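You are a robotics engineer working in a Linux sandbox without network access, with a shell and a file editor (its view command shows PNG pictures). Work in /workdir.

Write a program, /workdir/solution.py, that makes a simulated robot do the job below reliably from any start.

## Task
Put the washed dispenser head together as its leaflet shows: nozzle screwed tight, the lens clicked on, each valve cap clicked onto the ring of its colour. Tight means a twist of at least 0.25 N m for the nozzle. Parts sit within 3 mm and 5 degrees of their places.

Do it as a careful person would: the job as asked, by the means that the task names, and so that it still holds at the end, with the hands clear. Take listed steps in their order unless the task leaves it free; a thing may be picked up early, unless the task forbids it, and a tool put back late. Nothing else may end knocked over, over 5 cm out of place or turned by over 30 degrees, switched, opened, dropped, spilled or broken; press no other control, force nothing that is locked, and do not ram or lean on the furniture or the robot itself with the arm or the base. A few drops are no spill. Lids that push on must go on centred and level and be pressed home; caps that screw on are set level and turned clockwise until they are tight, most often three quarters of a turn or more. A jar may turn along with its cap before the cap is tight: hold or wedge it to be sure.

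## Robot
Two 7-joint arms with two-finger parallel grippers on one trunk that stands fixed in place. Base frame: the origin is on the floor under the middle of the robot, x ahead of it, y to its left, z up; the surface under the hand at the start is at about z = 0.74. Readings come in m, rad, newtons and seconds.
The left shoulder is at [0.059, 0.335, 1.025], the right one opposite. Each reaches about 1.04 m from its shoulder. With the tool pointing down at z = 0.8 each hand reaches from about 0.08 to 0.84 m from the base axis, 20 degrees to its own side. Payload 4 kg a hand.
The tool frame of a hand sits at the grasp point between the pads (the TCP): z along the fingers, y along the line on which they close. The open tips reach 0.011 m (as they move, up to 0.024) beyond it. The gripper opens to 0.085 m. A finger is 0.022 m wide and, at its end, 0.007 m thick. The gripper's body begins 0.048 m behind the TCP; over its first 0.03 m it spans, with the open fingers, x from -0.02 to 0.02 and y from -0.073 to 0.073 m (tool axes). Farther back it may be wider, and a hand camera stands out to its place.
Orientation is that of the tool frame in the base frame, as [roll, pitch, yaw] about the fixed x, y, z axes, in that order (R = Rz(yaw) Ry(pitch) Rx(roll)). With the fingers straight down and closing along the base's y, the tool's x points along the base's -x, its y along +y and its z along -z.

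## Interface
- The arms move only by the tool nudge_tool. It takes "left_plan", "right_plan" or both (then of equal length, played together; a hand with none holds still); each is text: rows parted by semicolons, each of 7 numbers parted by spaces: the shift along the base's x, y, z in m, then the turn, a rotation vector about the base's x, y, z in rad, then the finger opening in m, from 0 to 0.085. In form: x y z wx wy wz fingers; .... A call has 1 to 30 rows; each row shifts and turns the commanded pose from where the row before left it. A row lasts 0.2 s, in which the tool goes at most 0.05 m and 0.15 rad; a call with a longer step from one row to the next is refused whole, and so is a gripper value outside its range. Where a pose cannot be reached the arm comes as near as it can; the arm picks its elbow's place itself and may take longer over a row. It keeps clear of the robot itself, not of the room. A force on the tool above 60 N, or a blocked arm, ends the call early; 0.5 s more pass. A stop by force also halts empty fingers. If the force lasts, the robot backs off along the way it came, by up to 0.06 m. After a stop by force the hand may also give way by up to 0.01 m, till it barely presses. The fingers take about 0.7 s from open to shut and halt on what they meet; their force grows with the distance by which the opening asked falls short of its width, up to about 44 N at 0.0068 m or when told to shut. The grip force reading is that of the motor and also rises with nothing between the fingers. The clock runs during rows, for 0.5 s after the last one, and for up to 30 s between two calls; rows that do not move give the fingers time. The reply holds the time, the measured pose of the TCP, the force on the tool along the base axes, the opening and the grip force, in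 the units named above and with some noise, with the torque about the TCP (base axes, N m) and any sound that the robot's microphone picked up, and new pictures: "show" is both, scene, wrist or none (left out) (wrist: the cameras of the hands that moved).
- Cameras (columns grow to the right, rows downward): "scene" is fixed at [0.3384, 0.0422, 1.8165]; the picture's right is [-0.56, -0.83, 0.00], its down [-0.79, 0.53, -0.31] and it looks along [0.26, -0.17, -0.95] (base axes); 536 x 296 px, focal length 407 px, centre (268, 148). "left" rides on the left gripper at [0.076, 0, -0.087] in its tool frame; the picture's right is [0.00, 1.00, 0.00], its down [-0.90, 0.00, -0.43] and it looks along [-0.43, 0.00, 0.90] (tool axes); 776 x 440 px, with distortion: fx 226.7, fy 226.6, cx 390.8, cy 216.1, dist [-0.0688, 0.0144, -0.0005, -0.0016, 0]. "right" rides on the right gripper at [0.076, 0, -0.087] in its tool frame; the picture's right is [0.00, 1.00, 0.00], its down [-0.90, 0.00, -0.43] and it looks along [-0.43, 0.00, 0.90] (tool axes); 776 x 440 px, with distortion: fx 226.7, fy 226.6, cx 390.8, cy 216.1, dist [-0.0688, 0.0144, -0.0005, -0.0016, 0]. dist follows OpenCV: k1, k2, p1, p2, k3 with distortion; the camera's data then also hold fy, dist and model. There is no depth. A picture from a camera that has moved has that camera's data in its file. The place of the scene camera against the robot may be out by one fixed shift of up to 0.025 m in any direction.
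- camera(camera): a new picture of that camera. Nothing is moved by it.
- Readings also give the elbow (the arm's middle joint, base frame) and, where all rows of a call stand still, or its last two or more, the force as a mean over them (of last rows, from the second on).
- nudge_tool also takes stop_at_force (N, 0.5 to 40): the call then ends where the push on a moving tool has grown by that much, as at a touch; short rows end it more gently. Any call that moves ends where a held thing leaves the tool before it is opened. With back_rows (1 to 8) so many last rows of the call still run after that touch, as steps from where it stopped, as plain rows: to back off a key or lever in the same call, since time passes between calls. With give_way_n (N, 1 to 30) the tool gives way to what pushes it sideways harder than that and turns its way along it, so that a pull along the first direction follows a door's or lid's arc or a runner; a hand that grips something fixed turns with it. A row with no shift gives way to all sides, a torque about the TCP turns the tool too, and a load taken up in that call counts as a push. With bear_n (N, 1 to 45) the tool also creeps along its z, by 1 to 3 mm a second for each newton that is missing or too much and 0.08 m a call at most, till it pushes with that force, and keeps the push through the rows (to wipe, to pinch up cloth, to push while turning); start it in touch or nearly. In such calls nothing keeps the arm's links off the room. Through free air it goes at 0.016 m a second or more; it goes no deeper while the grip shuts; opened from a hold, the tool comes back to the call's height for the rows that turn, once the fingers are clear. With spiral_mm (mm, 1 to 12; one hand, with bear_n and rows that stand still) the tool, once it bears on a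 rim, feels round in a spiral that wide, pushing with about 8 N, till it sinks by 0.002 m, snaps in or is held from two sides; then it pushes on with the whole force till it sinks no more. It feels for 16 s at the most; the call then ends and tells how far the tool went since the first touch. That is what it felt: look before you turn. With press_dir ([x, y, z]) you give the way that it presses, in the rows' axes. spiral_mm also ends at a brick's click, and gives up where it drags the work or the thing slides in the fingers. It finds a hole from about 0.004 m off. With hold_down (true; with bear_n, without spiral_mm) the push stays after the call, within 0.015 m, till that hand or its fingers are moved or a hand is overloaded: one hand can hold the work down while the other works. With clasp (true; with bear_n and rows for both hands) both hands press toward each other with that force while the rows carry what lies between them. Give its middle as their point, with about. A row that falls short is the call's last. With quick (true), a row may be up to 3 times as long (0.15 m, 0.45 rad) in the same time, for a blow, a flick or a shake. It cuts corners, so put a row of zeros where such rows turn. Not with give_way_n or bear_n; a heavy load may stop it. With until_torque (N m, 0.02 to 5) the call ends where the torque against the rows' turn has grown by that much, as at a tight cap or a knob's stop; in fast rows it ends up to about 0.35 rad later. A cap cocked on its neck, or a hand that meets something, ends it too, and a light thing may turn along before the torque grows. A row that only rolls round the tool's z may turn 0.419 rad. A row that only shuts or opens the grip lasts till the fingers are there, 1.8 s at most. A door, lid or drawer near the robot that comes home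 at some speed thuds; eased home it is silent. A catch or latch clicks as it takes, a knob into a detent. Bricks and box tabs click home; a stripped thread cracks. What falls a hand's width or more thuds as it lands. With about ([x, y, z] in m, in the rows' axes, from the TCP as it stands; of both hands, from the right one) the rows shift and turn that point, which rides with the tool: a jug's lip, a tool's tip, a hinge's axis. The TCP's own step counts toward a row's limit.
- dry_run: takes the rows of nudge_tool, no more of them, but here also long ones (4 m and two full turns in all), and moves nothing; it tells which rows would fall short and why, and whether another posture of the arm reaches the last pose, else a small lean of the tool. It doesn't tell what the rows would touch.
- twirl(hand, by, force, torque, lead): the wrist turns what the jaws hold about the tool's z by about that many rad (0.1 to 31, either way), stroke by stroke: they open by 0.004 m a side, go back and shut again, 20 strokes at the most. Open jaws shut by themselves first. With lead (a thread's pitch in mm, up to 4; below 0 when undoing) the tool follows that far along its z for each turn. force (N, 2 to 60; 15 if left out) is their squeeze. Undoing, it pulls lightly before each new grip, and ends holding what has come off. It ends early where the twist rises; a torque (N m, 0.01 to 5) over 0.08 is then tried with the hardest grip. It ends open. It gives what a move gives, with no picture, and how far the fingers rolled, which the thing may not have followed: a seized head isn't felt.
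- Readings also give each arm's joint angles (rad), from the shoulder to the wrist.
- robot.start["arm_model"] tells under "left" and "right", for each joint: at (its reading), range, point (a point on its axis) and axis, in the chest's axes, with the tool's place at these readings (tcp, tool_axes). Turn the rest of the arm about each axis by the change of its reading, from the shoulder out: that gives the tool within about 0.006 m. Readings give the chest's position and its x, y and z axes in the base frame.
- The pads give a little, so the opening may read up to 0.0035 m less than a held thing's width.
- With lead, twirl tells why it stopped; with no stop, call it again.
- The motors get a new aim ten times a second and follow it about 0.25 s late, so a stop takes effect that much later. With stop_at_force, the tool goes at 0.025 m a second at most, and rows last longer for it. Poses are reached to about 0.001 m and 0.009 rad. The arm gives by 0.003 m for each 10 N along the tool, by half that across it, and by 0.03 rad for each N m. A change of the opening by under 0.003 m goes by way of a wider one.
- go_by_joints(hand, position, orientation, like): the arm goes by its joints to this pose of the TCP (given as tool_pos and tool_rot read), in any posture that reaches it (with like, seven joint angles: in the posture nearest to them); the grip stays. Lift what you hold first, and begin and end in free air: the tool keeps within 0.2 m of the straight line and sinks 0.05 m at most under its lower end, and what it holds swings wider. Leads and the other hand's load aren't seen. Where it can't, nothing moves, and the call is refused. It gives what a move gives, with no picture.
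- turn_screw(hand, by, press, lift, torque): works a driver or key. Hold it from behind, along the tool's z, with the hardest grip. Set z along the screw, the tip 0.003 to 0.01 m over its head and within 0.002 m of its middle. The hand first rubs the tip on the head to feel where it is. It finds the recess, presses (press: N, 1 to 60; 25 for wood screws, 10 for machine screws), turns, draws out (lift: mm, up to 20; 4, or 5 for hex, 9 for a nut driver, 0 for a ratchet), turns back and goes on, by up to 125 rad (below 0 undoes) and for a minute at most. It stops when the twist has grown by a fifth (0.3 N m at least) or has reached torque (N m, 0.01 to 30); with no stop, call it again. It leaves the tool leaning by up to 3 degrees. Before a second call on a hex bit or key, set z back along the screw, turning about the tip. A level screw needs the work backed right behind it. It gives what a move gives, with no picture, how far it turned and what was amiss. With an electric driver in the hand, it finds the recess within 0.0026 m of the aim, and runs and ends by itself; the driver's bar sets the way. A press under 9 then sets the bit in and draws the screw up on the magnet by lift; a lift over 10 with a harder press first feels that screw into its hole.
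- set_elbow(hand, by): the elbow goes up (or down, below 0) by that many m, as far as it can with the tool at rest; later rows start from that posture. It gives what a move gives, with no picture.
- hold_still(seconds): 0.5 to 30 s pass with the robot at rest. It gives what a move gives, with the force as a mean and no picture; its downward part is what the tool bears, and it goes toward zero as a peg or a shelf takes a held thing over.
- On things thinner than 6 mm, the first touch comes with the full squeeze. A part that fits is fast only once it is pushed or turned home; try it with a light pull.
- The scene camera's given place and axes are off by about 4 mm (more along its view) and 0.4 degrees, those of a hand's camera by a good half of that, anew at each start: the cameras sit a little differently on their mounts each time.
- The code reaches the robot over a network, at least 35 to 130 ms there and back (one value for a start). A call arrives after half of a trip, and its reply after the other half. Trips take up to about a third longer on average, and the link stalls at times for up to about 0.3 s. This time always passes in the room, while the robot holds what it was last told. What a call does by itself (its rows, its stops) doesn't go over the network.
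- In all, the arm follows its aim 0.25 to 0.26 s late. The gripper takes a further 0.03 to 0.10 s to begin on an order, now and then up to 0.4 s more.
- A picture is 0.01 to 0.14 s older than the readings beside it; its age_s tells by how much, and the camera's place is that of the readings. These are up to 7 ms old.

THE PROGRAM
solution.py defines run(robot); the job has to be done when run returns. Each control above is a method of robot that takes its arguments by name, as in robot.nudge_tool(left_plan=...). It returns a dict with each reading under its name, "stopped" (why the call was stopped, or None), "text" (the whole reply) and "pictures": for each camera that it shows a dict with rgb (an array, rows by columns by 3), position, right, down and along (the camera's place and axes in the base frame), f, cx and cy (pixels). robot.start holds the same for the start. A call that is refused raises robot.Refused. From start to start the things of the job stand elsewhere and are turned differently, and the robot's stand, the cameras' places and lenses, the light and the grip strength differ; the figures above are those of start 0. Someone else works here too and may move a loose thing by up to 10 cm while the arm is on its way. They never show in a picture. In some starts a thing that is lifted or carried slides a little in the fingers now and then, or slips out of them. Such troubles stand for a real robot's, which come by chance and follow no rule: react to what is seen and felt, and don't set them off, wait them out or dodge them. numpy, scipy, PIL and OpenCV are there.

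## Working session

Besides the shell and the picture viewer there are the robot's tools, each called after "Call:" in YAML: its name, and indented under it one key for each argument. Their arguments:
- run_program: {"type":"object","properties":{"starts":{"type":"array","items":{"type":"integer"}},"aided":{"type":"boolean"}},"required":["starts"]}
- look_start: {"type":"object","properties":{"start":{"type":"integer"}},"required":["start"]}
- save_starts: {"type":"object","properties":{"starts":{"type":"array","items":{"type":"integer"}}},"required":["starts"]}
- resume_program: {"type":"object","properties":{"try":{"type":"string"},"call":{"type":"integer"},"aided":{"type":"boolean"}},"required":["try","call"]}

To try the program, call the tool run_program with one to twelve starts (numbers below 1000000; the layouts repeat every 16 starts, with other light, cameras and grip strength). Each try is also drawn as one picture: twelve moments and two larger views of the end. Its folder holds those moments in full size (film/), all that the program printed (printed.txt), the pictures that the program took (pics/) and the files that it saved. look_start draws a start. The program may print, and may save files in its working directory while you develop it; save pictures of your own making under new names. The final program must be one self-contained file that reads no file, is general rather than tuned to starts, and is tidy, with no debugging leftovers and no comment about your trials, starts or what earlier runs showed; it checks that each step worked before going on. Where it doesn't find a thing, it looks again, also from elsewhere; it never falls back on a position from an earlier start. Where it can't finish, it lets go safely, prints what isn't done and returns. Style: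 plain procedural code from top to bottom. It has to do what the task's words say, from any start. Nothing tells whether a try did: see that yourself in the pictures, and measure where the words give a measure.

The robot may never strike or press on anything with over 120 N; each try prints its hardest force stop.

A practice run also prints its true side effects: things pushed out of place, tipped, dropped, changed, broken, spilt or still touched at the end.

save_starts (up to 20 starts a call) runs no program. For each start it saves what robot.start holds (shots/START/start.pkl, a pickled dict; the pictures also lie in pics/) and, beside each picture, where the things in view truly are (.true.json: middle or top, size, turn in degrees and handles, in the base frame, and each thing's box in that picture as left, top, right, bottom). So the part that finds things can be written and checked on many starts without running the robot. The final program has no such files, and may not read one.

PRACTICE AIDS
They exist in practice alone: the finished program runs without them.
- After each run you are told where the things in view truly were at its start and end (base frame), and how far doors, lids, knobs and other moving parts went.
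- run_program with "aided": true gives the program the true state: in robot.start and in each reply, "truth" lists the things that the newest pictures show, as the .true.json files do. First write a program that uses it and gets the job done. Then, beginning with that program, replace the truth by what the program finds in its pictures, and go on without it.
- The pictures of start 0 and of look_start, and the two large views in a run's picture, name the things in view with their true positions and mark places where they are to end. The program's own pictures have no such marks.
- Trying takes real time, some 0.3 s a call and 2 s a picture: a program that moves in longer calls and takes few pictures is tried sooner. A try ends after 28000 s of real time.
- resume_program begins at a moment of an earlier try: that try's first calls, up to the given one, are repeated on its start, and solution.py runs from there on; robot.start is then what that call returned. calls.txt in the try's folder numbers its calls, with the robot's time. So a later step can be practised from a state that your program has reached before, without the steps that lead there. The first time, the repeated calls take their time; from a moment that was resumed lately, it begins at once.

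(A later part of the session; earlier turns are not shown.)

```bash
cd /workdir/dev; cat vision.py
```

```text
# ---------------------------------------------------------------- pictures, and the head in them

HEAD_HEIGHT, PLATE_HEIGHT = 0.055, 0.008
RING_CIRCLE, RING_RADIUS, DISC_RADIUS, POST_CIRCLE = 0.054, 0.0204, 0.076, 0.061
RING_ANGLE = {"orange": -0.25 * np.pi, "blue": 0.25 * np.pi, "yellow": 0.75 * np.pi, "red": -0.75 * np.pi}
# The hue of each ring and its spread, in degrees, and the strength of its chroma.
RING_PAINT = {"orange": (228, 20, 0.6), "blue": (40, 35, 0.25), "yellow": (257, 20, 0.6), "red": (183, 20, 0.6)}
PACKING = 4096


def grid(low, high, step):
    xs, ys = np.arange(low[0], high[0], step), np.arange(low[1], high[1], step)
    return np.stack([*np.meshgrid(xs, ys, indexing="ij"), np.zeros((len(xs), len(ys)))], -1)


def mounting(picture, position, axes):
    """A hand camera's place and turn in the frame of its tool, as the robot gives them."""
    camera_axes = np.array([picture[key] for key in ("right", "down", "along")], float).T
    return np.r_[(picture["position"] - position) @ axes, Rotation.from_matrix(axes.T @ camera_axes).as_rotvec()]


def eye(view):
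    """The place of the camera that took a view."""
    return view["position"] + view["axes"] @ state["mount"][view["hand"]][:3]


def project(view, points, mount=None):
    """The pixels at which a view shows the points."""
    mount = state["mount"][view["hand"]] if mount is None else mount
    local = (points - (view["position"] + view["axes"] @ mount[:3])) @ (view["axes"] @ cv2.Rodrigues(mount[3:])[0])
    depth = np.maximum(local[..., 2], 0.01)
    x, y = np.clip(local[..., 0] / depth, -3, 3), np.clip(local[..., 1] / depth, -3, 3)
    k1, k2, p1, p2, k3 = view["dist"]
    r2 = x * x + y * y
    radial = 1 + r2 * (k1 + r2 * (k2 + r2 * k3))
    return np.stack([view["f"] * (x * radial + 2 * p1 * x * y + p2 * (r2 + 2 * x * x)) + view["cx"],
                     view["fy"] * (y * radial + p1 * (r2 + 2 * y * y) + 2 * p2 * x * y) + view["cy"]], -1)


def packed(image):
    """An image with values between -8 and 8 in a form that takes little memory."""
    return np.round(image * PACKING).astype(np.int16)


def sample(image, pixels):
    """The values of a packed image at the pixels."""
    flat = pixels.reshape(-1, pixels.shape[-2], 2).astype(np.float32)
    values = cv2.remap(image, flat, None, cv2.INTER_LINEAR)
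    return values.reshape(pixels.shape[:-1] + image.shape[2:]) * np.float32(1 / PACKING)


def finger_boxes(opening):
    """Corners of boxes round the pads and links of both fingers, in the tool frame."""
    half, tip = opening / 2, tip_reach(opening)
    spans = [((-0.0115, 0.0115), (0.0, 0.008), (0.0, 0.012)),
             ((-0.0115, 0.0115), (0.0, 0.014), (0.012, 0.038)),
             ((-0.020, 0.020), (0.002, 0.034), (0.038, 0.075))]
    return np.array([[(x, side * (half + y), tip - z) for x in xs for y in ys for z in zs]
                     for side in (-1, 1) for xs, ys, zs in spans])


def edge_field(tone):
    """The direction of the edge at each pixel as a vector of twice its angle: near 1 long on an edge, else short."""
    dx, dy = cv2.Sobel(tone, cv2.CV_32F, 1, 0, scale=1 / 8), cv2.Sobel(tone, cv2.CV_32F, 0, 1, scale=1 / 8)
    xx, yy, xy = (cv2.transform(product, np.ones((1, 3))) for product in (dx * dx, dy * dy, dx * dy))
    norm = cv2.dilate(xx + yy, np.ones((3, 3), np.uint8)) + 0.02 ** 2
    return cv2.merge([(xx - yy) / norm, 2 * xy / norm])


def doubled(normals):
    x, y = normals[..., 0], normals[..., 1]
    return np.stack([x * x - y * y, 2 * x * y], -1)


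def table_tone(view):
    """The tone of the table in a view: that of the pixels whose chroma this camera mostly sees over the work place."""
    known = state["tones"][view["hand"]]
    pixels = project(view, grid((0.3, -0.5), (0.76, 0.5), 0.01) + state["table"] * UP)
    on_table = sample(view["clear"], pixels) > 0.9
    if on_table.any():
        known.append(np.median(sample(view["tone"], pixels)[on_table], axis=0))
    usual = np.median(known, axis=0)
    tones = view["tone"][view["clear"] > 0][::3] / PACKING
    alike = tones[np.linalg.norm((tones - usual)[:, 1:], axis=1) < 0.07]
    return np.median(alike, axis=0) if len(alike) > 500 else usual


def prepare(hand, picture, tool_position, tool_axes, opening):
    """The view of a picture: its tones (log light and chroma), its edges, and where the fingers leave it clear."""
    view = dict(hand=hand, position=tool_position, axes=tool_axes, f=picture["f"], cx=picture["cx"], cy=picture["cy"],
                fy=picture.get("fy", picture["f"]), dist=picture.get("dist", np.zeros(5)))
    rgb = picture["rgb"][:int(view["cy"] + 0.6 * view["fy"])].astype(np.float32)
    red, green, blue = cv2.split(np.log(cv2.GaussianBlur(rgb, (0, 0), 0.7) + 10.0))
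    tone = np.dstack([(red + green + blue) / 3, green - red, blue - green])

    clear = np.zeros(red.shape, np.uint8)
    clear[2:int(view["cy"] + 0.55 * view["fy"]), 2:-2] = 1
    for box in finger_boxes(opening):
        corners = project(view, tool_position + box @ tool_axes.T)
        cv2.fillConvexPoly(clear, cv2.convexHull(np.round(corners).astype(np.int32)), 0)
    clear = cv2.erode(clear, np.ones((5, 5), np.uint8)).astype(np.float32)

    edges = edge_field(tone) * clear[..., None]
    view.update(rgb=packed(rgb / 64), tone=packed(tone), edges=packed(edges), clear=packed(clear))
    return dict(view, table_tone=table_tone(view))


def take_picture(hand):
    play(hand, [STILL], show="wrist")
    return prepare(hand, state["reply"]["pictures"][hand], *tool_frame(hand), reading(hand, "finger_gap"))


def view_weight(view, points):
    """How well a view shows the points: the nearer and the steeper, the better."""
    ray = eye(view) - points
    return (np.maximum(ray[..., 2], 0) ** 2 / (ray ** 2).sum(-1) ** 2).astype(np.float32)


def ring_paint(view, pixels):
    """How well (0 to 1) the chroma at the pixels, taken against the table's, shows the paint of each ring."""
    chroma = (sample(view["tone"], pixels) - view["table_tone"])[..., 1:]
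    hue, strength = np.degrees(np.arctan2(chroma[..., 1], chroma[..., 0])), np.linalg.norm(chroma, axis=-1)
    matches = []
    for colour in RING_ANGLE:
        middle, spread, full = RING_PAINT[colour]
        miss = (hue - middle + 180) % 360 - 180
        matches.append(np.exp(-(miss / spread) ** 2) * np.clip(2 * strength / full - 1, 0, 1))
    return np.dstack(matches)


def fused_map(views, cells, measure):
    """A measure of the pictures at the cells of a grid, as a mean in which near and steep views count most."""
    size = cells.shape[1::-1]
    coarse = cv2.resize(cells, (size[0] // 3, size[1] // 3))
    total, weight = 0.0, 0.3
    for view in views:
        pixels = cv2.resize(project(view, coarse).astype(np.float32), size)
        share = cv2.resize(view_weight(view, coarse), size) * sample(view["clear"], pixels)
        total, weight = total + measure(view, pixels) * share[..., None], weight + share
    return total / weight[..., None]


def ring_place(head, colour):
    return head[:3] + RING_CIRCLE * heading(head[3] + RING_ANGLE[colour])


def find_head(views):
    """The middle of the head's top and its turn, from its four coloured rings; None if they are not seen."""
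    step = 0.002
    cells = grid((0.25, -0.5), (0.9, 0.5), step) + (state["table"] + HEAD_HEIGHT) * UP
    paint = fused_map(views, cells, ring_paint)
    radius = np.hypot(*np.mgrid[-10:11, -10:11]) * step
    band = (radius > 0.012) & (radius < 0.020)
    rings = cv2.filter2D(paint.astype(np.float32), -1, band / band.sum())
    best = (0.0, None)
    for turn in np.radians(np.arange(0, 360, 3)):
        offsets = [RING_CIRCLE * heading(turn + angle)[:2] / step for angle in RING_ANGLE.values()]
        fit = sum(np.roll(rings[..., k], -np.round(offset).astype(int), (0, 1)) for k, offset in enumerate(offsets)) / 4
        if fit.max() > best[0]:
            best = (fit.max(), np.r_[cells.reshape(-1, 3)[fit.argmax()], unwind(turn, 0)])
    return best[1] if best[0] > 0.25 else None


def across(view, points, tangents):
    """The pixels of points on an outline, and the outline's normals there."""
    pixels = project(view, points)
    along = project(view, points + 1e-4 * tangents) - pixels
    lengths = np.linalg.norm(along, axis=1) + 1e-9
    return pixels, along[:, ::-1] * [1, -1] / lengths[:, None], lengths


def edge_fit(view, points, tangents, shifts):
    """For each shift of an outline: its summed agreement with the picture's edges, and how much of it is in view."""
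    _, normals, lengths = across(view, points, tangents)
    lengths /= lengths.max()
    pixels = project(view, points + shifts[:, None])
    return (sample(view["edges"], pixels) * doubled(normals)).sum(2) @ lengths, sample(view["clear"], pixels) @ lengths


def snap(view, points, tangents, span):
    """Where the strongest edge lies within span pixels of each point of an outline, and how far to trust it."""
    pixels, normals, _ = across(view, points, tangents)
    offsets = np.arange(-span - 2, span + 2.01, 0.125)
    lines = pixels[:, None] + offsets[:, None] * normals[:, None]
    changes = ndimage.gaussian_filter1d(sample(view["rgb"], lines), 5, axis=1, order=1)
    slope = np.linalg.norm(changes, axis=2)[:, 16:-16]
    peak = slope.argmax(1)
    found = pixels + offsets[16 + peak, None] * normals
    agreement = (sample(view["edges"], found[None])[0] * doubled(normals)).sum(1)
    return found, normals, np.maximum(agreement, 0) * (peak > 0) * (peak < slope.shape[1] - 1)


def ring_rims(head, radius=RING_RADIUS):
    """Points and tangents of the rings' outer rims, save where they run close to the edge of the disc."""
    angles = head[3] + np.array(list(RING_ANGLE.values()))
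    outward = heading(np.add.outer(angles, np.radians(np.linspace(35, 325, 40))))
    centres = np.array([ring_place(head, colour) for colour in RING_ANGLE])
    return (centres[:, None] + radius * outward).reshape(-1, 3), np.cross(UP, outward).reshape(-1, 3)


def calibration_misses(guess, given, views, snapped):
    """How far a guess (the head's pose, the rings' radius, both mountings) misses the rims and what is given."""
    mounts = dict(zip(HANDS, guess[5:].reshape(2, 6)))
    misses = [(guess[5:] - given[5:]) / np.tile([0.002] * 3 + [0.005] * 3, 2), [(guess[2] - given[2]) / 0.00002]]
    for view, (found, normals, trust) in zip(views, snapped):
        miss = ((project(view, ring_rims(guess[:4], guess[4])[0], mounts[view["hand"]]) - found) * normals).sum(1)
        misses.append(trust * miss / (1 + (miss / 0.5) ** 2) ** 0.25 / 0.5)
    return np.concatenate(misses)


def calibrate(views, head):
    """Fits the head's pose and the hand cameras' mountings to the rims of the rings; also tells how well they agree."""
    guess = given = np.concatenate([head, [RING_RADIUS], *(state["mount"][hand] for hand in HANDS)])
    for reach in (0.007, 0.002, 0.0, 0.0):
        shifts = grid((-reach, -reach), (reach + 1e-6, reach + 1e-6), 0.0005).reshape(-1, 3)
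        points, tangents = ring_rims(guess[:4], guess[4])
        best_shifts = [shifts[edge_fit(view, points, tangents, shifts)[0].argmax()] for view in views]
        snapped = [snap(view, points + shift, tangents, 1.5) for view, shift in zip(views, best_shifts)]
        guess = least_squares(calibration_misses, guess, x_scale=0.001, args=(given, views, snapped)).x
        state["mount"] = dict(zip(HANDS, guess[5:].reshape(2, 6)))
    return guess[:4], np.mean([trust.mean() for _, _, trust in snapped])
```

```bash
cd /workdir/dev; cat parts.py
```

```text
# ---------------------------------------------------------------- finding the parts

# Each kind of part is a body of revolution. In mm: profile lists (radius, height) from its foot up, rims the circles
# that show as edges within its silhouette. Rests are the tilts (degrees) in which it can stay on a level surface.
KINDS = {
    "gasket": dict(profile=[(25, 0), (26, 1), (26, 3.5), (24.5, 5)],
                   rims=[(19, 3.2)], rests=[0], colours=["green"]),
    "diffuser": dict(profile=[(8, 0), (8, 12), (15, 12), (15, 24.4), (12.4, 27)],
                     rims=[(15, 24.5), (8, 0)], rests=[0, 60, 90, 180], colours=["plain", "black"]),
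    "nozzle": dict(profile=[(25.5, 0), (25.5, 44.7), (16.5, 64)],
                   rims=[(16.5, 64), (13.1, 64), (20, 0)], rests=[0, 90, 180], colours=["black"]),
    "sleeve": dict(profile=[(9.8, 0), (9.8, 39.3), (9.2, 40)],
                   rims=[(9.8, 39.6), (5.8, 39), (9.8, 0), (5.8, 0)], rests=[0, 90], colours=["plain", "black"]),
    "piston": dict(profile=[(4.5, 0), (5.4, 1.5), (5.4, 36), (8.2, 36), (8.2, 47), (7.3, 48)],
                   rims=[(7.4, 48), (7.4, 48)], rests=[0, 85, 180], colours=["plain", "black"]),
    "cap": dict(profile=[(13.8, 0), (13.8, 30.2), (12.2, 32)],
                rims=[(13.8, 30), (13.8, 0), (10.5, 0)], rests=[0, 90, 180], colours=list(RING_ANGLE)),
    "lens": dict(profile=[(8.4, 0), (8.1, 12), (7.5, 16), (5.7, 19.6), (3.2, 21.8), (0.5, 22.6)],
                 rims=[], rests=[0, 90, 180], colours=["red"]),
}
PROFILE = {kind: np.array(shape["profile"]) / 1000 for kind, shape in KINDS.items()}
HEIGHT = {kind: profile[-1, 1] for kind, profile in PROFILE.items()}
RADIUS = {kind: profile[:, 0].max() for kind, profile in PROFILE.items()}
# Tilts in which the slender parts may lean on something, and the height of the rest on which the gasket dries.
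LEANING = {"sleeve": [45], "piston": [40, 135]}
GASKET_REST = 0.01
# The range of each colour's hue, in degrees, and the least strength of its chroma.
HUES = {"blue": (15, 100, 0.17), "red": (155, 203, 0.55), "orange": (203, 242, 0.55), "yellow": (242, 290, 0.55),
        "green": (290, 360, 0.35), "wood": (190, 270, 0.31)}
# Degrees of trust that a part is really there.
POSSIBLE, LIKELY, PROBABLE, SURE = 0.5, 1.2, 1.8, 2.5
# The search for outlines: the size of its cells, the spacing of its heights, and its margin in cells.
SCAN_STEP, SCAN_LEVEL, SCAN_MARGIN = 0.0015, 0.004, 32


def resting(kind, point, tilt=0.0, direction=0.0):
    """A part that rests with its middle above the given point of a level surface."""
    axis = np.cos(tilt) * UP + np.sin(tilt) * heading(direction)
    radii, heights = PROFILE[kind].T
    lift = -np.min((heights - HEIGHT[kind] / 2) * np.cos(tilt) - radii * np.sin(tilt))
    return dict(kind=kind, middle=point + lift * UP, axis=axis, support=point[2])


def tilt_and_direction(part):
    x, y, rise = part["axis"]
    return np.arccos(np.clip(rise, -1, 1)), np.arctan2(y, x)


def lies(part):
    return abs(part["axis"][2]) < 0.9


def shifted(part, shift):
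    return dict(part, middle=part["middle"] + shift)


def turned(part, angle):
    """The part, turned about the vertical."""
    return dict(part, axis=Rotation.from_rotvec(angle * UP).apply(part["axis"]))


def footprint(part):
    """Upright cylinders (x, y, radius, top) that together hold a part."""
    height, radius = HEIGHT[part["kind"]], RADIUS[part["kind"]]
    if not lies(part):
        return np.array([[*part["middle"][:2], radius, part["middle"][2] + height / 2]])
    centres = part["middle"] + np.outer(np.linspace(-1, 1, 5) * max(height - radius, 0) / 2, part["axis"])
    return np.array([[x, y, radius, z + radius] for x, y, z in centres])


def overlaps(part, others):
    """Whether a part takes up some of the room of one of the others."""
    return any(np.hypot(x - u, y - v) < radius + other_radius - 0.004
               for x, y, radius, _ in footprint(part) for other in others for u, v, other_radius, _ in footprint(other))


def circle_about(axis, count):
    return heading(np.arange(count) * 2 * np.pi / count)[:, :2] @ np.linalg.svd(axis[None])[2][1:]


def outline(part, viewpoint, spacing=0.002):
    """Points and tangents of the edges that a part shows from a viewpoint."""
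    kind, axis = part["kind"], part["axis"]
    profile, foot = PROFILE[kind], part["middle"] - axis * HEIGHT[kind] / 2
    rise = (viewpoint - foot) @ axis
    toward = viewpoint - foot - rise * axis + 1e-7 * np.cross(axis, (1, 2, 3))
    distance = np.linalg.norm(toward)
    frame = np.array([toward / distance, np.cross(axis, toward) / distance, axis])

    # The circles at the corners of the profile and at the rims, then the lines where the sight grazes the flanks.
    points, tangents = [], []
    for radius, height in [*profile, *np.reshape(KINDS[kind]["rims"], (-1, 2)) / 1000]:
        outward = heading(np.arange(0, 2 * np.pi, spacing / radius))
        points.append(radius * outward + height * UP)
        tangents.append(np.cross(UP, outward))
    corners = sum(len(circle) for circle in points[:len(profile)])
    for (r0, h0), (r1, h1) in zip(profile, profile[1:]):
        cosine = (r0 + (r1 - r0) / (h1 - h0) * (rise - h0)) / distance if h1 > h0 else 1.0
        for outward in heading(np.array([-1, 1]) * np.arccos(cosine)) if abs(cosine) < 1 else ():
            side = (r1 - r0) * outward + (h1 - h0) * UP
            shares = np.arange(spacing / 2, h1 - h0, spacing)[:, None] / (h1 - h0)
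            points.append(r0 * outward + h0 * UP + shares * side)
            tangents.append(np.tile(side / np.linalg.norm(side), (len(shares), 1)))
    points, tangents = np.concatenate(points), np.concatenate(tangents)

    # Nothing shows behind the body, and a corner only where the body is not behind it either.
    rays = (distance, 0, rise) - points
    depths = 0.0007 * 1.5 ** np.arange(12)
    probes = points + np.multiply.outer(np.r_[depths, -depths], rays / np.linalg.norm(rays, axis=1, keepdims=True))
    radii = np.interp(probes[..., 2], profile[:, 1], profile[:, 0], 0, 0)
    inside = np.hypot(probes[..., 0], probes[..., 1]) < radii - 0.0001
    shown = ~inside[:12].any(0)
    shown[:corners] &= ~inside[12:, :corners].any(0)
    return foot + points[shown] @ frame, tangents[shown] @ frame


def best_views(views, point, count=4):
    """The views that show a point best, each with its share of the weight."""
    weights = np.array([view_weight(view, point) * sample(view["clear"], project(view, point[None, None]))[0, 0]
                        for view in views])
    chosen = [k for k in np.argsort(-weights)[:count] if weights[k] > 0.1 * weights.max()]
    return [(views[k], np.sqrt(weights[k]) / np.sqrt(weights[chosen]).sum()) for k in chosen]


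def match(views, part, reach=0.003, step=0.001, ways=np.eye(3)):
    """The part, shifted to where its outline agrees best with the views, with that agreement (up to 1) as its score."""
    shifts = grid((-reach, -reach), (reach + 1e-6, reach + 1e-6), step).reshape(-1, 3) @ ways
    total, count = np.zeros(len(shifts)), np.full(len(shifts), 1e-9)
    chosen = best_views(views, part["middle"])
    for view, weight in chosen:
        agreement, length = edge_fit(view, *outline(part, eye(view)), shifts)
        total, count = total + weight * agreement, count + weight * length
    best = np.argmax(total / (count + 0.3 * count.max()))
    return dict(shifted(part, shifts[best]), score=total[best] / count[best], size=count[best] * len(chosen) / 2)


def evidence(part):
    """How far the score of a match is above chance, for the size of the outline that was seen."""
    return (part["score"] - 0.2) * np.sqrt(part["size"])


def refine(views, part):
    """The best fit close to a part's supposed pose; one that lies is also turned a little."""
    part = match(views, part)
    if lies(part) and part["score"] > 0.15:
        for turn in (0.08, 0.04, 0.02):
            part = max(part, *(match(views, turned(part, way), 0.0014, 0.0007) for way in (-turn, turn)), key=evidence)
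    return match(views, part, 0.0008, 0.0001)


def propped(views, part):
    """A lying part as it is, or with either end or both on something higher if that fits the views clearly better."""
    tilt, direction = tilt_and_direction(part)
    tilts = [other for other in tilt + np.linspace(-0.52, 0.52, 9) if np.sin(other) > 0.45]
    poses = [resting(part["kind"], np.r_[part["middle"][:2], part["support"] + lift], other, direction)
             for lift in (0.0, PLATE_HEIGHT / 2, PLATE_HEIGHT) for other in tilts]
    raised = refine(views, max((match(views, {**part, **pose}, 0.0045, 0.0015) for pose in poses), key=evidence))
    part = refine(views, part)
    return raised if evidence(raised) > evidence(part) + 0.7 else part


def cover(view, pixels):
    """1 where the picture shows something other than the table, lit or in shadow."""
    light, green, blue = np.moveaxis(sample(view["tone"], pixels) - view["table_tone"], -1, 0)
    warm, bluish = (green + blue < -0.13) | (blue < -0.09), (green + blue > 0.22) & (green > 0.06)
    return (warm | bluish | (light < -0.85) | (light > 0.6))[..., None]


def contrast(views, part):
    """How much more the views show something other than the table along a part's axis than to either side of it."""
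    flank, shares = RADIUS[part["kind"]] + 0.004, np.zeros(5)
    line = part["middle"] + np.outer(np.linspace(-0.35, 0.35, 8) * HEIGHT[part["kind"]], part["axis"])
    for view, weight in best_views(views, part["middle"]):
        sideways = np.cross(part["axis"], eye(view) - part["middle"])
        lines = line + np.outer((-flank, flank, -0.003, 0, 0.003), sideways / np.linalg.norm(sideways))[:, None]
        shares += weight * cover(view, project(view, lines))[..., 0].mean(1)
    return shares[2:].max() - 0.7 * shares[:2].max() - 0.3 * shares[:2].min()


def rated(views, part):
    """A matched part with its trust. One that lies and fits as well when slid along its axis is only a long edge."""
    slides = np.array([-1, -0.5, 0.5, 1]) * HEIGHT[part["kind"]] if lies(part) else []
    slid = max([0.0] + [match(views, shifted(part, slide * part["axis"]), 0.001)["score"] for slide in slides])
    return dict(part, trust=evidence(dict(part, score=part["score"] - slid / 2)) + 1.4 * contrast(views, part))


def disc(radius):
    return cv2.getStructuringElement(cv2.MORPH_ELLIPSE, (2 * radius + 1, 2 * radius + 1))


def edges_from_above(view, pixels):
    return edge_field(sample(view["tone"], pixels))


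def outline_scores(views, shape, cells, levels):
    """For each cell within the margin: how well both sides of a shape's outline show there from above.

    The edges at each height are mapped when they are first needed, and kept in levels.
    """
    points, tangents = outline(shape, shape["middle"] + 0.25 * UP, 0.003)
    sides = (points @ heading(tilt_and_direction(shape)[1] + np.pi / 2) > 0).astype(int)
    expected = doubled(tangents[:, :2] * (1, -1)) * 2 / (tangents[:, :2] ** 2).sum()
    rows, columns = np.array(cells.shape[:2]) - 2 * SCAN_MARGIN
    halves = np.zeros((2, rows, columns), np.float32)
    for point, weights, side in zip(points, expected, sides):
        level = round(point[2] / SCAN_LEVEL)
        if level not in levels:
            field = fused_map(views, cells + level * SCAN_LEVEL * UP, edges_from_above)
            levels[level] = cv2.split(field.astype(np.float32))
        row, column = SCAN_MARGIN + np.round(point[:2] / SCAN_STEP).astype(int)
        for channel, weight in zip(levels[level], weights):
            cv2.scaleAdd(channel[row:row + rows, column:column + columns], weight, halves[side], halves[side])
    return 0.7 * halves.min(0) + 0.3 * halves.max(0)


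def scan(views, groups, low, high):
    """Proposes, for each group of shapes, the places between two corners where one of them fits best."""
    cells = grid(low - SCAN_MARGIN * SCAN_STEP, high + SCAN_MARGIN * SCAN_STEP, SCAN_STEP)
    inner = cells[SCAN_MARGIN:-SCAN_MARGIN, SCAN_MARGIN:-SCAN_MARGIN]
    shares = fused_map(views, inner + (state["table"] + 0.009) * UP, cover)[..., 0]
    bulky = cv2.dilate(cv2.erode(shares, disc(11)), disc(7)) > 0.65
    proposals, levels = [], {}
    for group in groups:
        best, which = np.zeros(inner.shape[:2], np.float32), np.zeros(inner.shape[:2], int)
        for index, shape in enumerate(group):
            score = outline_scores(views, shape, cells, levels)
            which[score > best] = index
            best = np.maximum(best, score)
        if RADIUS[group[0]["kind"]] < 0.012 and group[0]["support"] == state["table"]:
            best[bulky] = 0
        peaks = map(tuple, np.argwhere((best == cv2.dilate(best, disc(3))) & (best > 0.1)))
        found = [match(views, shifted(group[which[peak]], inner[peak]), SCAN_STEP, SCAN_STEP / 2)
                 for peak in sorted(peaks, key=lambda peak: -best[peak])[:40]]
        proposals += sorted(found, key=evidence)[-10:]
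    return proposals


def colour_of(views, part):
    """The name of a part's colour, as the best lit pictures show it."""
    kind, axis = part["kind"], part["axis"]
    radius = 0.85 * np.interp(0.8 * HEIGHT[kind], *PROFILE[kind].T[::-1])
    points = part["middle"] + 0.3 * HEIGHT[kind] * axis + radius * circle_about(axis, 16)
    tones = []
    for view, _ in best_views(views, part["middle"]):
        pixels = project(view, points[None])
        tones.extend((sample(view["tone"], pixels) - view["table_tone"])[sample(view["clear"], pixels) > 0.9])
    tones = np.reshape(tones or np.zeros(3), (-1, 3))
    light, *chroma = np.median(tones[tones[:, 0] >= np.median(tones[:, 0])], axis=0)
    hue = np.degrees(np.arctan2(chroma[1], chroma[0])) % 360
    for colour, (low, high, strength) in HUES.items():
        if low <= hue < high and np.hypot(*chroma) > strength:
            return colour
    return "black" if light < -0.55 else "plain"


def hollowness(views, cap, end):
    """Above 0 if the top (end 1) or the foot (end -1) of a cap looks open, below if shut, 0 if no view faces it."""
    outward = end * cap["axis"]
    centre = cap["middle"] + outward * HEIGHT["cap"] / 2
    circles = centre + np.multiply.outer((0.008, 0.011), circle_about(outward, 32))
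    total, weight = 0.0, 0.01
    for view, _ in best_views(views, centre):
        ray = eye(view) - centre
        share = max(ray @ outward / np.linalg.norm(ray), 0) ** 4
        inner, outer = sample(view["tone"], project(view, circles))
        total, weight = total + share * (np.linalg.norm(np.median(outer - inner, axis=0)) - 0.17), weight + share
    return total / weight


def right_way_round(views, part):
    """The part or the same end for end, whichever the views show."""
    if part["kind"] == "cap":
        return part if hollowness(views, part, 1) <= hollowness(views, part, -1) else dict(part, axis=-part["axis"])
    if not lies(part) or part["kind"] == "sleeve":
        return part
    return max(part, refine(views, turned(part, np.pi)), key=evidence)


def rail_direction(views, gasket):
    """Which way the rails of the rest run under the gasket."""
    angles, agreements = np.radians(np.arange(0, 180, 3)), []
    for along, sideways in zip(heading(angles), heading(angles + np.pi / 2)):
        points = np.array([gasket["middle"] - HEIGHT["gasket"] / 2 * UP + u * sideways + v * along
                           for u in (-0.0065, 0.0065) for v in np.linspace(-0.016, 0.016, 17)])
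        tangents, shifts = np.tile(along, (len(points), 1)), np.outer((-0.0005, 0, 0.0005), sideways)
        agreements.append(sum(edge_fit(view, points, tangents, shifts)[0].max() for view in views))
    return angles[np.argmax(agreements)]


def find_parts(views, kinds, low, high, support):
    """The parts of these kinds that the views show between two corners, on a surface at the height of support."""
    groups, half_circle = [], np.radians(np.arange(0, 180, 9))
    for kind in kinds:
        for tilt in np.radians(KINDS[kind]["rests"] + LEANING.get(kind, [])):
            for directions in (half_circle, half_circle + np.pi) if np.sin(tilt) > 0.1 else ([0.0],):
                groups.append([resting(kind, support * UP, tilt, direction) for direction in directions])
    if "gasket" in kinds:
        groups.append([resting("gasket", (support + GASKET_REST) * UP)])
    candidates = []
    for proposal in scan(views, groups, low, high):
        colour = colour_of(views, proposal)
        if proposal["score"] > 0.18 and colour in KINDS[proposal["kind"]]["colours"]:
            proposal["colour"] = colour if proposal["kind"] == "cap" else None
            candidates.append(rated(views, refine(views, proposal)))
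    parts = []
    for part in sorted(candidates, key=lambda part: -part["trust"]):
        if part["trust"] > POSSIBLE and not overlaps(part, parts):
            doubtful = lies(part) and part["trust"] < SURE + 0.5
            parts.append(rated(views, propped(views, right_way_round(views, part))) if doubtful else part)
    return [part for part in parts if part["trust"] > LIKELY]
```

```bash
cd /workdir/dev; cat plan.py
```

```text
# ---------------------------------------------------------------- planning a move

# In mm from a part's foot up: grip is where the pads' middle takes it when it stands, waist the same when it lies.
# In mm from the top of the head up: mouth is where its foot enters the close fit, seat where it stays, floor what the
# finger tips must keep above. Probe is the opening at which the tips meet the part's top, and lean (in mrad) the most
# that still lets it enter.
FIT_NAMES = ("grip", "waist", "mouth", "seat", "floor", "probe", "lean")
FITS = {kind: dict(zip(FIT_NAMES, np.array(values) / 1000)) for kind, values in {
    "gasket": (3, 3, 14.5, 0, 0, 42, 350),
    "diffuser": (16, 19, 14.5, 2, 14.5, 0, 200),
    "nozzle": (24, 26, 14.5, 5, 5, 24, 350),
    "sleeve": (25, 22, 0, -26, 0, 0, 500),
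    "piston": (33, 17, 14, -22, 14, 0, 500),
    "cap": (15, 17, 14, 0, 0, 0, 350),
    "lens": (10, 12, 10, 0, 0, 0, 350)}.items()}
TIP_MARGIN = 0.0015
FINGER_PLAY = 0.010
YAWS = np.radians(np.arange(0, 360, 10))


def map_obstacles(views, parts):
    """Maps the distances to what covers the table besides the parts: the head's plate, low things and tall things."""
    step = 0.002
    cells = grid((0.25, -0.66), (0.94, 0.66), step) + (state["table"] + 0.003) * UP
    shares = fused_map(views, cells, cover)[..., 0].astype(np.float32)
    bulky = cv2.morphologyEx(shares, cv2.MORPH_OPEN, disc(8)) > 0.65
    for x, y, radius, _ in [cylinder for part in parts for cylinder in footprint(part)]:
        shares *= (np.hypot(cells[..., 0] - x, cells[..., 1] - y) > radius + 0.005) | (bulky & (radius < 0.012))
    opened = cv2.morphologyEx(shares, cv2.MORPH_OPEN, disc(3))
    labels = ndimage.label(opened > 0.65)[0]
    solid = (labels > 0) & (np.bincount(labels.ravel())[labels] * step ** 2 > 0.0012)
    plate = solid & (np.linalg.norm(cells[..., :2] - state["head"][:2], axis=-1) < 0.128)

    # What reaches in from the far edge or from the sides counts as tall, with the whole rectangle round it.
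    labels = ndimage.label((opened > 0.45) & ~plate)[0]
    tall = (labels > 0) & np.isin(labels, np.r_[labels[-1], labels[:, 0], labels[:, -1]]) & (shares > 0.7)
    tall = cv2.morphologyEx(tall.astype(np.uint8), cv2.MORPH_CLOSE, disc(25))
    for contour in cv2.findContours(tall, cv2.RETR_EXTERNAL, cv2.CHAIN_APPROX_SIMPLE)[0]:
        cv2.fillConvexPoly(tall, cv2.boxPoints(cv2.minAreaRect(contour)).astype(np.int32), 1)
    distances = [(ndimage.distance_transform_edt(~mask) - ndimage.distance_transform_edt(mask)) * step if mask.any()
                 else np.ones(mask.shape) for mask in (plate, solid & ~plate, tall > 0)]
    state["map"] = np.dstack(distances), cells


def look_up(values, cells, points):
    """The values of a map at the cells nearest to the points."""
    index = np.round((points - cells[0, 0])[..., :2] / (cells[1, 1] - cells[0, 0])[:2]).astype(int)
    return values[np.clip(index[..., 0], 0, values.shape[0] - 1), np.clip(index[..., 1], 0, values.shape[1] - 1)]


def believed():
    """The loose parts that are taken for real: of each sort the most trusted, as many as are still to be fitted."""
    parts = []
    for sort in dict.fromkeys(state["to do"]):
        found = [part for part in state["loose"] if (part["kind"], part["colour"]) == sort]
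        parts += sorted(found, key=lambda part: -part["trust"])[:state["to do"].count(sort)]
    return parts


def clearance(points, without=None):
    """How far points stay from everything around; a gap in height counts fourfold."""
    height = points[..., 2] - state["table"]
    if state["map"] is None:
        return 4 * height
    plate, low, tall = np.moveaxis(look_up(*state["map"], points), -1, 0)
    nearest = np.min([4 * height, tall + height / 2,
                      np.maximum(plate, 4 * (height - 0.012)), np.maximum(low, 4 * (height - 0.03))], 0)
    others = [footprint(part) for part in believed() + state["fitted"] if part is not without]
    for x, y, radius, top in np.concatenate([[[*state["head"][:2], DISC_RADIUS, state["head"][2]]], *others]):
        sideways = np.hypot(points[..., 0] - x, points[..., 1] - y) - radius
        nearest = np.minimum(nearest, np.maximum(sideways, 4 * (points[..., 2] - top)))
    return nearest


def hand_points(opening):
    """Points on the ledges of the fingers, the gripper's body, the camera and the wrist, in the tool frame."""
    half, tip = opening / 2, tip_reach(opening)
    ledges = [(np.linspace(-0.011, 0.011, 3), (half, half + 0.0075), tip),
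              (np.linspace(-0.011, 0.011, 3), (half + 0.013,), tip - 0.013),
              (np.linspace(-0.02, 0.02, 4), half + np.linspace(0.002, 0.034, 3), tip - 0.038),
              (np.linspace(-0.02, 0.02, 3), np.linspace(0.009, 0.073, 4), -0.046),
              (np.linspace(0.045, 0.105, 4), (0.009, 0.028), -0.07)]
    points = [(x, side * y, z) for xs, ys, z in ledges for x in xs for y in ys for side in (-1, 1)]
    for back in np.arange(0.075, 0.32, 0.03):
        radius = np.interp(back, (0.075, 0.14, 0.22, 0.31), (0.046, 0.06, 0.06, 0.07))
        points += list(radius * heading(np.arange(12) * np.pi / 6) - back * UP)
    return np.array(points)


def crowding(poses, opening, without=None):
    """The cost of the hand's coming close to things in each of the poses."""
    points = poses[..., None, :3] + hand_points(opening) @ np.swapaxes(attitude(poses[..., 3], poses[..., 4]), -1, -2)
    nearest = clearance(points, without)
    return 12 * np.maximum(1 - nearest.min(-1) / 0.007, 0) ** 3 + 0.15 * np.maximum(1 - nearest / 0.02, 0).sum(-1)


def wound(hand, poses):
    """The same poses, with each yaw as the wrist of this hand reaches it."""
    wrists = poses[..., :3] - WRIST_TO_TCP * attitude(poses[..., 3], poses[..., 4])[..., 2]
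    return poses_from(poses[..., :3], unwind(poses[..., 3], middle_yaw(hand, wrists)), poses[..., 4])


def strain(hand, poses):
    """The cost of an arm's being stretched, folded, twisted or bent back in the poses and at cruise height above."""
    along = attitude(poses[..., 3], poses[..., 4])[..., 2]
    wrists = poses[..., :3] - WRIST_TO_TCP * along
    arms = wrists - state["shoulder"][hand]
    stretch = np.linalg.norm(arms + np.maximum(cruise_height(poses) - poses[..., 2], 0)[..., None] * UP, axis=-1)
    fold = np.linalg.norm(arms, axis=-1)
    twist = np.abs(wound(hand, poses)[..., 3] - middle_yaw(hand, wrists))
    bend = -(along * arms).sum(-1) / fold
    excess = np.array([(stretch - 0.69) / 0.037, (0.36 - fold) / 0.09, (twist - 2.1) / 0.5, (bend - 0.45) / 0.25])
    return np.where(excess < 1, 3 * np.maximum(excess, 0) ** 2, 1000 * excess).sum(0)


def wariness(poses):
    """The cost of coming back to places where something went wrong, above all with the hand turned as it was then."""
    change = poses[:, None] - np.reshape(state["mishaps"], (-1, 5))
    near = np.linalg.norm(change[..., :2], axis=-1) < 0.02
    return (near * (1 + 4 * (np.abs(unwind(change[..., 3], 0)) < 0.25) * (np.abs(change[..., 4]) < 0.1))).sum(-1)


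def ways_to_grip(part):
    """Ways to take a part: the yaws, the lean, the turn that then stands it up, whether by its ends, and a shift."""
    tilt, direction = tilt_and_direction(part)
    if tilt < 0.3:
        yaws = part["rails"] + np.add.outer((0, np.pi), np.linspace(-0.3, 0.3, 5)).ravel() if "rails" in part else YAWS
        ways = [(yaws, lean, 0.0, False, 0.0) for lean in (0.0, 0.15, -0.15, 0.3, -0.3, 0.45, -0.45, 0.7, -0.7)]
    else:
        yaws, turn, ways = (YAWS if tilt > 3 else np.array([direction])), min(tilt, np.pi / 2), []
        for lean in (0.55, 0.35):
            ways += [(yaws + np.pi, lean, -turn, False, 0.0), (yaws, lean - turn, turn, False, 0.0)]
        for quarter in range(4):
            around, by_ends = yaws + quarter * np.pi / 2, quarter % 2 == 1 and tilt < 3
            ways += [(around, lean, 0.0, by_ends, 0.0) for lean in (0.0, 0.3, -0.3, 0.6, -0.6)]
            ways += [(around, 0.0, 0.0, by_ends, shift) for shift in (0.006, -0.006)]
    return [dict(zip(("yaws", "lean", "turn", "by ends", "shift"), way)) for way in ways]


def grip_poses(part, way, yaws):
    """The poses in which the fingers take a part in this way, and its width between them."""
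    kind = part["kind"]
    height = FITS[kind]["grip" if part["axis"][2] > 0.95 else "waist"]
    width = 2 * (np.interp(height, *PROFILE[kind].T[::-1]) if way["turn"] or lies(part) else RADIUS[kind])
    if way["by ends"]:
        height, width = HEIGHT[kind] / 2, HEIGHT[kind]
    pads = part["middle"] + (height - HEIGHT[kind] / 2) * part["axis"] + way["shift"] * heading(yaws)
    positions = pads - (tip_reach(width) - 0.008) * attitude(yaws, way["lean"])[..., 2]
    floor = state["table"] if "rails" in part else part["support"]
    positions[..., 2] = np.maximum(positions[..., 2], floor + TIP_MARGIN + tip_drop(width, way["lean"]))
    return poses_from(positions, yaws, way["lean"]), width


def in_hand(part, position, axes, width):
    """A part in the frame of the tool that holds it."""
    middle, axis = (part["middle"] - position) @ axes, part["axis"] @ axes
    return dict(kind=part["kind"], colour=part["colour"], middle=middle, axis=axis, width=width)


def release_poses(held, spots, floor, yaws, lean):
    """The poses in which a held part rests on the spots, or as low above them as the finger tips allow."""
    axes = attitude(yaws, lean)
    tilt = np.arccos(np.clip(attitude(0.0, lean)[2] @ held["axis"], -1, 1))
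    positions = spots + resting(held["kind"], np.zeros(3), tilt)["middle"] - axes @ held["middle"]
    positions[..., 2] = np.maximum(positions[..., 2], floor + TIP_MARGIN + tip_drop(held["width"], lean))
    return poses_from(positions, yaws, lean)


def free_spots():
    """A few roomy places on the table that both hands reach."""
    spots = grid((0.34, -0.2), (0.49, 0.21), 0.02).reshape(-1, 3) + state["table"] * UP
    room = np.minimum(clearance(spots + 0.02 * UP), 0.07)
    chosen = []
    for index in np.argsort(-room + 0.05 * np.abs(spots[:, 0] - 0.43)):
        if room[index] > 0.8 * room.max() and all(np.linalg.norm(spots[index] - spot) > 0.07 for spot in chosen):
            chosen.append(spots[index])
    return np.array(chosen[:6])


def cheapest_pairs(hand, picks, pick_costs, releases, release_costs):
    """A hand's two cheapest pairs of poses to pick and to release in, each with its cost and the release's index."""
    picks, releases = wound(hand, picks), wound(hand, releases)
    approach = 0.3 * np.abs(picks[:, 3] - pose_of(hand)[3]) if hand == state["hand"] else 1.5
    change = picks[:, None] - releases
    costs = (pick_costs + strain(hand, picks) + approach)[:, None] + release_costs + strain(hand, releases)
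    costs += 0.3 * np.abs(change[..., 3]) + 2 * np.linalg.norm(change[..., :2], axis=-1)
    pairs = []
    for _ in range(2):
        first, last = np.unravel_index(costs.argmin(), costs.shape)
        pairs.append((picks[first], releases[last], costs[first, last], last))
        costs[:, np.abs(releases[:, 3] - releases[last, 3]) < 0.5] = np.inf
    return pairs


def plans_for(part, seat):
    """Plans, each with its cost, to take a part to its seat, or else to a free spot where it is easier to take."""
    plans, spots, fit = [], free_spots(), FITS[part["kind"]]
    for way in ways_to_grip(part):
        picks, width = grip_poses(part, way, way["yaws"])
        held = in_hand(part, picks[0, :3], attitude(*picks[0, 3:]), width)
        pick_costs = crowding(picks, width + FINGER_PLAY, part) + wariness(picks) + 0.3 * (1 - np.cos(picks[:, 3]))
        pick_costs += 5.0 if way["turn"] else 18 * abs(way["lean"])
        goals = [(spots, state["table"], 0 if way["turn"] else 15 + 4 * (part["axis"][2] < 0.9))]
        if part["axis"][2] > 0.95 and abs(way["lean"]) < fit["lean"]:
            goals.append((seat[None], state["head"][2] + fit["floor"], 0))
        for places, floor, price in goals:
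            releases = release_poses(held, places[:, None], floor, YAWS, way["lean"] + way["turn"]).reshape(-1, 5)
            top_away = (attitude(*releases.T[3:]) @ held["axis"])[:, 0]
            release_costs = crowding(releases, width + FINGER_PLAY, part) + wariness(releases) + 4 * top_away + price
            for hand in HANDS:
                for pick, release, cost, index in cheapest_pairs(hand, picks, pick_costs, releases, release_costs):
                    plans.append(dict(cost=cost, hand=hand, part=part, way=way, width=width, pick=pick, release=release,
                                      spot=places[index // len(YAWS)], floor=floor, to_seat=floor > state["table"]))
    return plans


def within_reach(plan):
    """Asks the robot whether the arm can follow a plan from where it is."""
    hand, pick, release = plan["hand"], plan["pick"], plan["release"]
    over_pick, over_release = at_height(pick, cruise_height(pick)), at_height(release, cruise_height(release))
    steps = steps_through(hand, [over_pick, pick, over_pick, over_release, release], stride=0.2, twist=0.6)
    text = state["robot"].dry_run(**{f"{hand}_plan": rows_text(hand, steps[:30])})["text"]
    note("dry", text)  #D
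    return "short" not in text
```

```bash
cd /workdir/dev; sed -n 1,270p main.py
```

```text
# ---------------------------------------------------------------- looking around

def look_down(hand, point, yaw, height=0.0):
    """A view from as nearly above a point, and as near to the yaw, as the hand safely gets."""
    yaws, short, lean = np.reshape(np.meshgrid(yaw + YAWS, (0.0, 0.04, 0.08, 0.12), (0.0, -0.45)), (3, -1))
    poses = poses_from(point - attitude(yaws, lean) @ CAMERA_PLACE - short[:, None] * heading(yaws), yaws, lean)
    poses[:, 2] = np.maximum(cruise_height(poses), state["table"] + height)
    costs = strain(hand, poses) / 3 + 5 * crowding(poses, WIDE_OPEN)
    costs += 2 * np.abs(unwind(yaws - yaw, 0)) + 40 * short + 15 * np.abs(lean)
    travel(hand, wound(hand, poses[costs.argmin()]))
    return take_picture(hand)


def look_from(hand, stations):
    """Views from above each of the stations, looking away from the robot, but back at it from the farthest ones."""
    state["opening"][hand] = WIDE_OPEN
    return [look_down(hand, point, middle_yaw(hand, point) - 2.3 * SIDE[hand] * (point[0] < 0.72), 0.19)
            for point in np.c_[stations, np.zeros(len(stations))]]


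def hands_in_turn():
    """Both hands, first the one that is out."""
    return sorted(HANDS, key=lambda hand: hand != state["hand"])


def survey():
    """Views of the whole table by both hands, each time from somewhat other places."""
    state["tag"] = "survey"  #D
    shift = 0.03 * np.sin(2.0 * state["surveys"])
    state["surveys"] += 1
    stations = np.array([(0.35, 0.38), (0.48, 0.38), (0.61, 0.38), (0.78, 0.42), (0.78, 0.24),
                         (0.76, 0.06), (0.61, 0.12), (0.48, 0.12), (0.35, 0.12)]) - (abs(shift), shift)
    return [view for hand in hands_in_turn() for view in look_from(hand, stations * (1, SIDE[hand]))]


def note_parts(views, low, high, support):
    """Replaces what is known of the loose parts between two corners by what the views show."""
    kinds = list(dict.fromkeys(kind for kind, _ in state["to do"]))
    found = find_parts(views, kinds, np.array(low), np.array(high), support)
    for part in found:
        for place, doubt in state["doubts"]:
            part["trust"] -= doubt * (np.linalg.norm((part["middle"] - place)[:2]) < 0.015)
    found = [part for part in found if part["trust"] > POSSIBLE and not overlaps(part, state["fitted"])]
    kept = []
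    for part in state["loose"]:
        searched = support == state["table"] and np.all((low <= part["middle"][:2]) & (part["middle"][:2] <= high))
        if not searched and not overlaps(part, [other for other in found if other["trust"] > part["trust"] - 1]):
            kept.append(part)
    state["loose"] = found + kept
    note("found", [brief(part) for part in found])  #D


def take_stock(views):
    """Notes the loose parts and the obstacles that a survey shows."""
    note_parts(views, (0.26, -0.64), (0.9, 0.64), state["table"])
    map_obstacles(views, believed())


def look_around(point):
    """Looks anew at the parts near a point."""
    state["tag"] = "around"  #D
    hand = state["hand"] if SIDE[state["hand"]] * point[1] > -0.08 else HANDS[int(point[1] < 0)]
    stations = point[:2] + np.array([(-0.12, 0.0), (-0.02, 0.08), (-0.02, -0.08), (0.05, 0.0)])
    views = look_from(hand, np.clip(stations, (0.31, -0.48), (0.7, 0.48)))
    note_parts(views, point[:2] - 0.14, point[:2] + 0.14, state["table"])
    return views


def search_everywhere():
    """Looks for missing parts on the whole table, and then on the head and its plate."""
    take_stock(survey())
    if len([part for part in believed() if part["trust"] > SURE]) < len(state["to do"]):
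        views = look_around(state["head"])
        for support in (state["head"][2], state["table"] + PLATE_HEIGHT):
            note_parts(views, state["head"][:2] - 0.1, state["head"][:2] + 0.1, support)


def feel_top(hand, pose, opening, lowest, force=3.0):
    """Lowers the finger tips from a pose until they touch or are at the lowest height, and gives their height."""
    move(hand, pose)
    set_fingers(hand, opening)
    drop = tip_reach(opening) * np.cos(pose[4])
    lower(hand, lowest + drop, force, gently=0.024)
    return reading(hand, "tool_pos")[2] - drop


def locate_head(views):
    """Finds the head in a survey, feels for its height, and fits its pose and the cameras' mountings to close views."""
    head = find_head(views)
    if head is None:
        raise RuntimeError("it is not in sight")
    state["head"] = head
    state["tag"] = "head"  #D
    close = [view for view in views if np.linalg.norm((eye(view) - head[:3])[:2] + (0.1, 0)) < 0.22]
    for hand in hands_in_turn():
        state["opening"][hand] = WIDE_OPEN
        yaw = middle_yaw(hand, head[:3])
        above = head[:3] + 0.06 * UP - 0.02 * heading(yaw - SIDE[hand] * WRIST_MIDDLE)
        poses = poses_from(above, yaw + SIDE[hand] * np.array([-2.2, -0.8, 0.6, 2.0]), 0.0)
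        travel(hand, poses[0])
        for pose in poses:
            move(hand, pose)
            close.append(take_picture(hand))
    bare = head[:3] + RING_CIRCLE * heading(head[3] + SIDE[hand] * np.pi / 2)
    top = feel_top(hand, np.r_[bare[:2], poses[-1, 2:]], 0.0, head[2] - 0.018)
    if abs(top - head[2]) > 0.012:
        raise RuntimeError("its top could not be felt")
    given_mounts = state["mount"]
    head, agreement = calibrate(close, np.r_[head[:2], top, head[3]])
    note("head", head * 1000, agreement)  #D
    if agreement < 0.4:
        state["mount"] = given_mounts
        raise RuntimeError("its rings could not be made out")
    state.update(head=head, table=top - HEAD_HEIGHT)


# ---------------------------------------------------------------- handling a part

CLICK_FORCE = {"cap": 20.0, "lens": 8.0}
THREAD_LENGTH, THREAD_PITCH_MM, TIGHT_TORQUE = 0.006, 2.0, 0.45
SEATED = 0.0018


def forget(part):
    state["loose"] = [other for other in state["loose"] if other is not part]


def lose(part, reason, doubt=1.0):
    """Gives up a part that is not what or where it seemed. One that was clearly seen will be looked for nearby."""
    forget(part)
    state["doubts"].append((part["middle"], doubt))
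    state["missing at"] = part["middle"] if part["trust"] > SURE else None
    raise RuntimeError(reason)


def look_again(part, view):
    """Sharpens the pose of a part by one more close view; if that does not show it, the part counts as gone."""
    seen = match([view], match([view], part, 0.0042, 0.0007), 0.0006, 0.0002)
    note("seen", brief(seen))  #D
    if seen["score"] < max(0.2 if part["trust"] > SURE or lies(part) else 0.3, part.get("score", 0.0) / 3):
        lose(part, "it is not where it was seen")
    part["views"] = part.get("views", []) + [view]
    part.update(refine(part["views"], dict(part, middle=seen["middle"])))


def inspect(plan):
    """Looks at a part from above, and at one that lies also from both ends, to learn just where and how it rests."""
    state["tag"] = "A"  #D
    hand, part = plan["hand"], plan["part"]
    look_again(part, look_down(hand, part["middle"], plan["pick"][3]))
    if lies(part):
        state["tag"] = "E"  #D
        state["opening"][hand] = WIDE_OPEN
        for yaw in tilt_and_direction(part)[1] + np.array([0.0, np.pi]):
            station = part["middle"] - 0.13 * heading(yaw)
            if clearance(station + 0.1 * UP) > 0.03:
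                part["views"].append(look_down(hand, station, yaw))
    part.update(right_way_round(part["views"], part))
    if lies(part):
        part.update(propped(part["views"], part))
        note("rated", part["trust"], rated(part["views"], part)["trust"])  #D
        if part["trust"] < SURE:
            part.update(rated(part["views"], part))
        if part["trust"] < PROBABLE:
            lose(part, "a closer look shows no such part there")
        note("lying", brief(part), [hollowness(part["views"], part, end) for end in (1, -1)])  #D
    if part["kind"] == "gasket" and abs(part["support"] - state["table"] - GASKET_REST) < 0.001:
        part["rails"] = rail_direction(part["views"], part)
        state["rest"] = resting("gasket", part["middle"] - (HEIGHT["gasket"] + GASKET_REST / 2) * UP)


def grip_aim(plan, planned_direction):
    """The pose in which to take a plan's part, by the newest knowledge of where and how it rests."""
    part = plan["part"]
    turn = unwind(tilt_and_direction(part)[1] - planned_direction, 0) if lies(part) else 0.0
    return grip_poses(part, plan["way"], plan["pick"][3] + turn)[0]


def let_go(hand):
    set_fingers(hand, min(state["held"]["width"] + FINGER_PLAY, WIDE_OPEN))
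    state["held"] = None


def pick_up(plan):
    """Takes a part, looking once more on the way down and before the fingers close."""
    hand, part = plan["hand"], plan["part"]
    direction = tilt_and_direction(part)[1]
    state["tag"] = "B"  #D
    state["opening"][hand] = plan["width"] + FINGER_PLAY
    aim = grip_aim(plan, direction)
    travel(hand, aim)
    move(hand, at_height(aim, max(state["table"] + 0.115, aim[2] + 0.05)))
    look_again(part, take_picture(hand))

    aim = grip_aim(plan, direction)
    move(hand, at_height(aim, pose_of(hand)[2]))
    if lower(hand, aim[2], force=5.0) and pose_of(hand)[2] > aim[2] - 0.0005:
        lose(part, "the fingers met something on the way down", doubt=0.3)
    state["tag"] = "C"  #D
    look_again(part, take_picture(hand))

    move(hand, grip_aim(plan, direction))
    set_fingers(hand, 0.0)
    forget(part)
    gap = reading(hand, "finger_gap")
    if abs(gap - plan["width"]) > 0.004:
        set_fingers(hand, min(max(gap, plan["width"]) + FINGER_PLAY, WIDE_OPEN))
        lose(part, "the fingers did not close on it")
    state.update(held=in_hand(part, *tool_frame(hand), plan["width"]), clicked=False)
    state["held"]["middle"][1] = 0.0
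    note("held", state["held"]["middle"] * 1000, state["held"]["axis"], gap * 1000)  #D
    if play(hand, [np.r_[0.004 * UP, 0, 0, 0]] * 2, stop_at_force=12.0):
        let_go(hand)
        lose(part, "it is stuck fast")


def held_part(hand):
    """The held part in the base frame."""
    held, (position, axes) = state["held"], tool_frame(hand)
    return dict(held, middle=position + axes @ held["middle"], axis=axes @ held["axis"])


def put_down(hand, spot, yaw, lean):
    """Sets the held part down on the table, by feel."""
    pose = release_poses(state["held"], spot, state["table"], yaw, lean)
    travel(hand, pose)
    lower(hand, pose[2] - 0.015, force=3.0, gently=0.025)
    part = held_part(hand)
    let_go(hand)
    tilt, direction = tilt_and_direction(part)
    tilt = min(np.radians(KINDS[part["kind"]]["rests"]), key=lambda rest: abs(rest - tilt))
    settled = resting(part["kind"], np.r_[part["middle"][:2], state["table"]], tilt, direction)
    state["loose"].append(dict(settled, colour=part["colour"], trust=2 * SURE))
    move(hand, at_height(pose_of(hand), cruise_height(pose)))


def put_aside(hand):
    """Sets the held part down in a free spot, the way it hangs."""
    here, spots = pose_of(hand), free_spots()
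    poses = wound(hand, release_poses(state["held"], spots[:, None], state["table"], YAWS, here[4]))
    costs = crowding(poses, state["held"]["width"] + FINGER_PLAY) + strain(hand, poses)
    costs += np.linalg.norm(poses - here, axis=-1)
    spot, yaw = np.unravel_index(costs.argmin(), costs.shape)
    put_down(hand, spots[spot], *poses[spot, yaw, 3:])


def has_slid(hand):
    """Whether a picture shows the held part elsewhere in the fingers than it was taken."""
    state["tag"] = "H"  #D
    view = take_picture(hand)
    part = held_part(hand)
    ray = (part["middle"] - eye(view)) / np.linalg.norm(part["middle"] - eye(view))
    aslant = np.cross(view["axes"][:, 1], ray)
    stayed = match([view], part, 0.0005, 0.00025, np.array([aslant, 4 * ray, UP]))
    moved = match([view], part, 0.012, 0.0004, np.array([aslant, ray / 2, UP]))
    note("slid?", stayed["score"], moved["score"], (moved["middle"] - part["middle"]) @ aslant * 1000, (moved["middle"] - part["middle"]) @ view["axes"] * 1000)  #D
    return moved["score"] > stayed["score"] + 0.12 and abs((moved["middle"] - part["middle"]) @ aslant) > 0.001


def feel_in(hand, foot, seat, pose, at_mouth):
    """Lowers the foot of the held part into its seat, feeling round for it if it meets a rim; tells if it went in."""
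    entered = max(at_mouth - 0.005, pose[2] + 0.0015)
    move(hand, at_height(pose_of(hand), at_mouth + 0.018), at_height(pose, at_mouth + 0.018))
    centre_over(hand, foot, seat, sink=0.015)
    note("centred", (tool_frame(hand)[0] + tool_frame(hand)[1] @ foot - seat) * 1000)  #D
    for force in (3.0, 6.0):
        if not lower(hand, pose[2], force, gently=0.05) or pose_of(hand)[2] < entered:
            break
```

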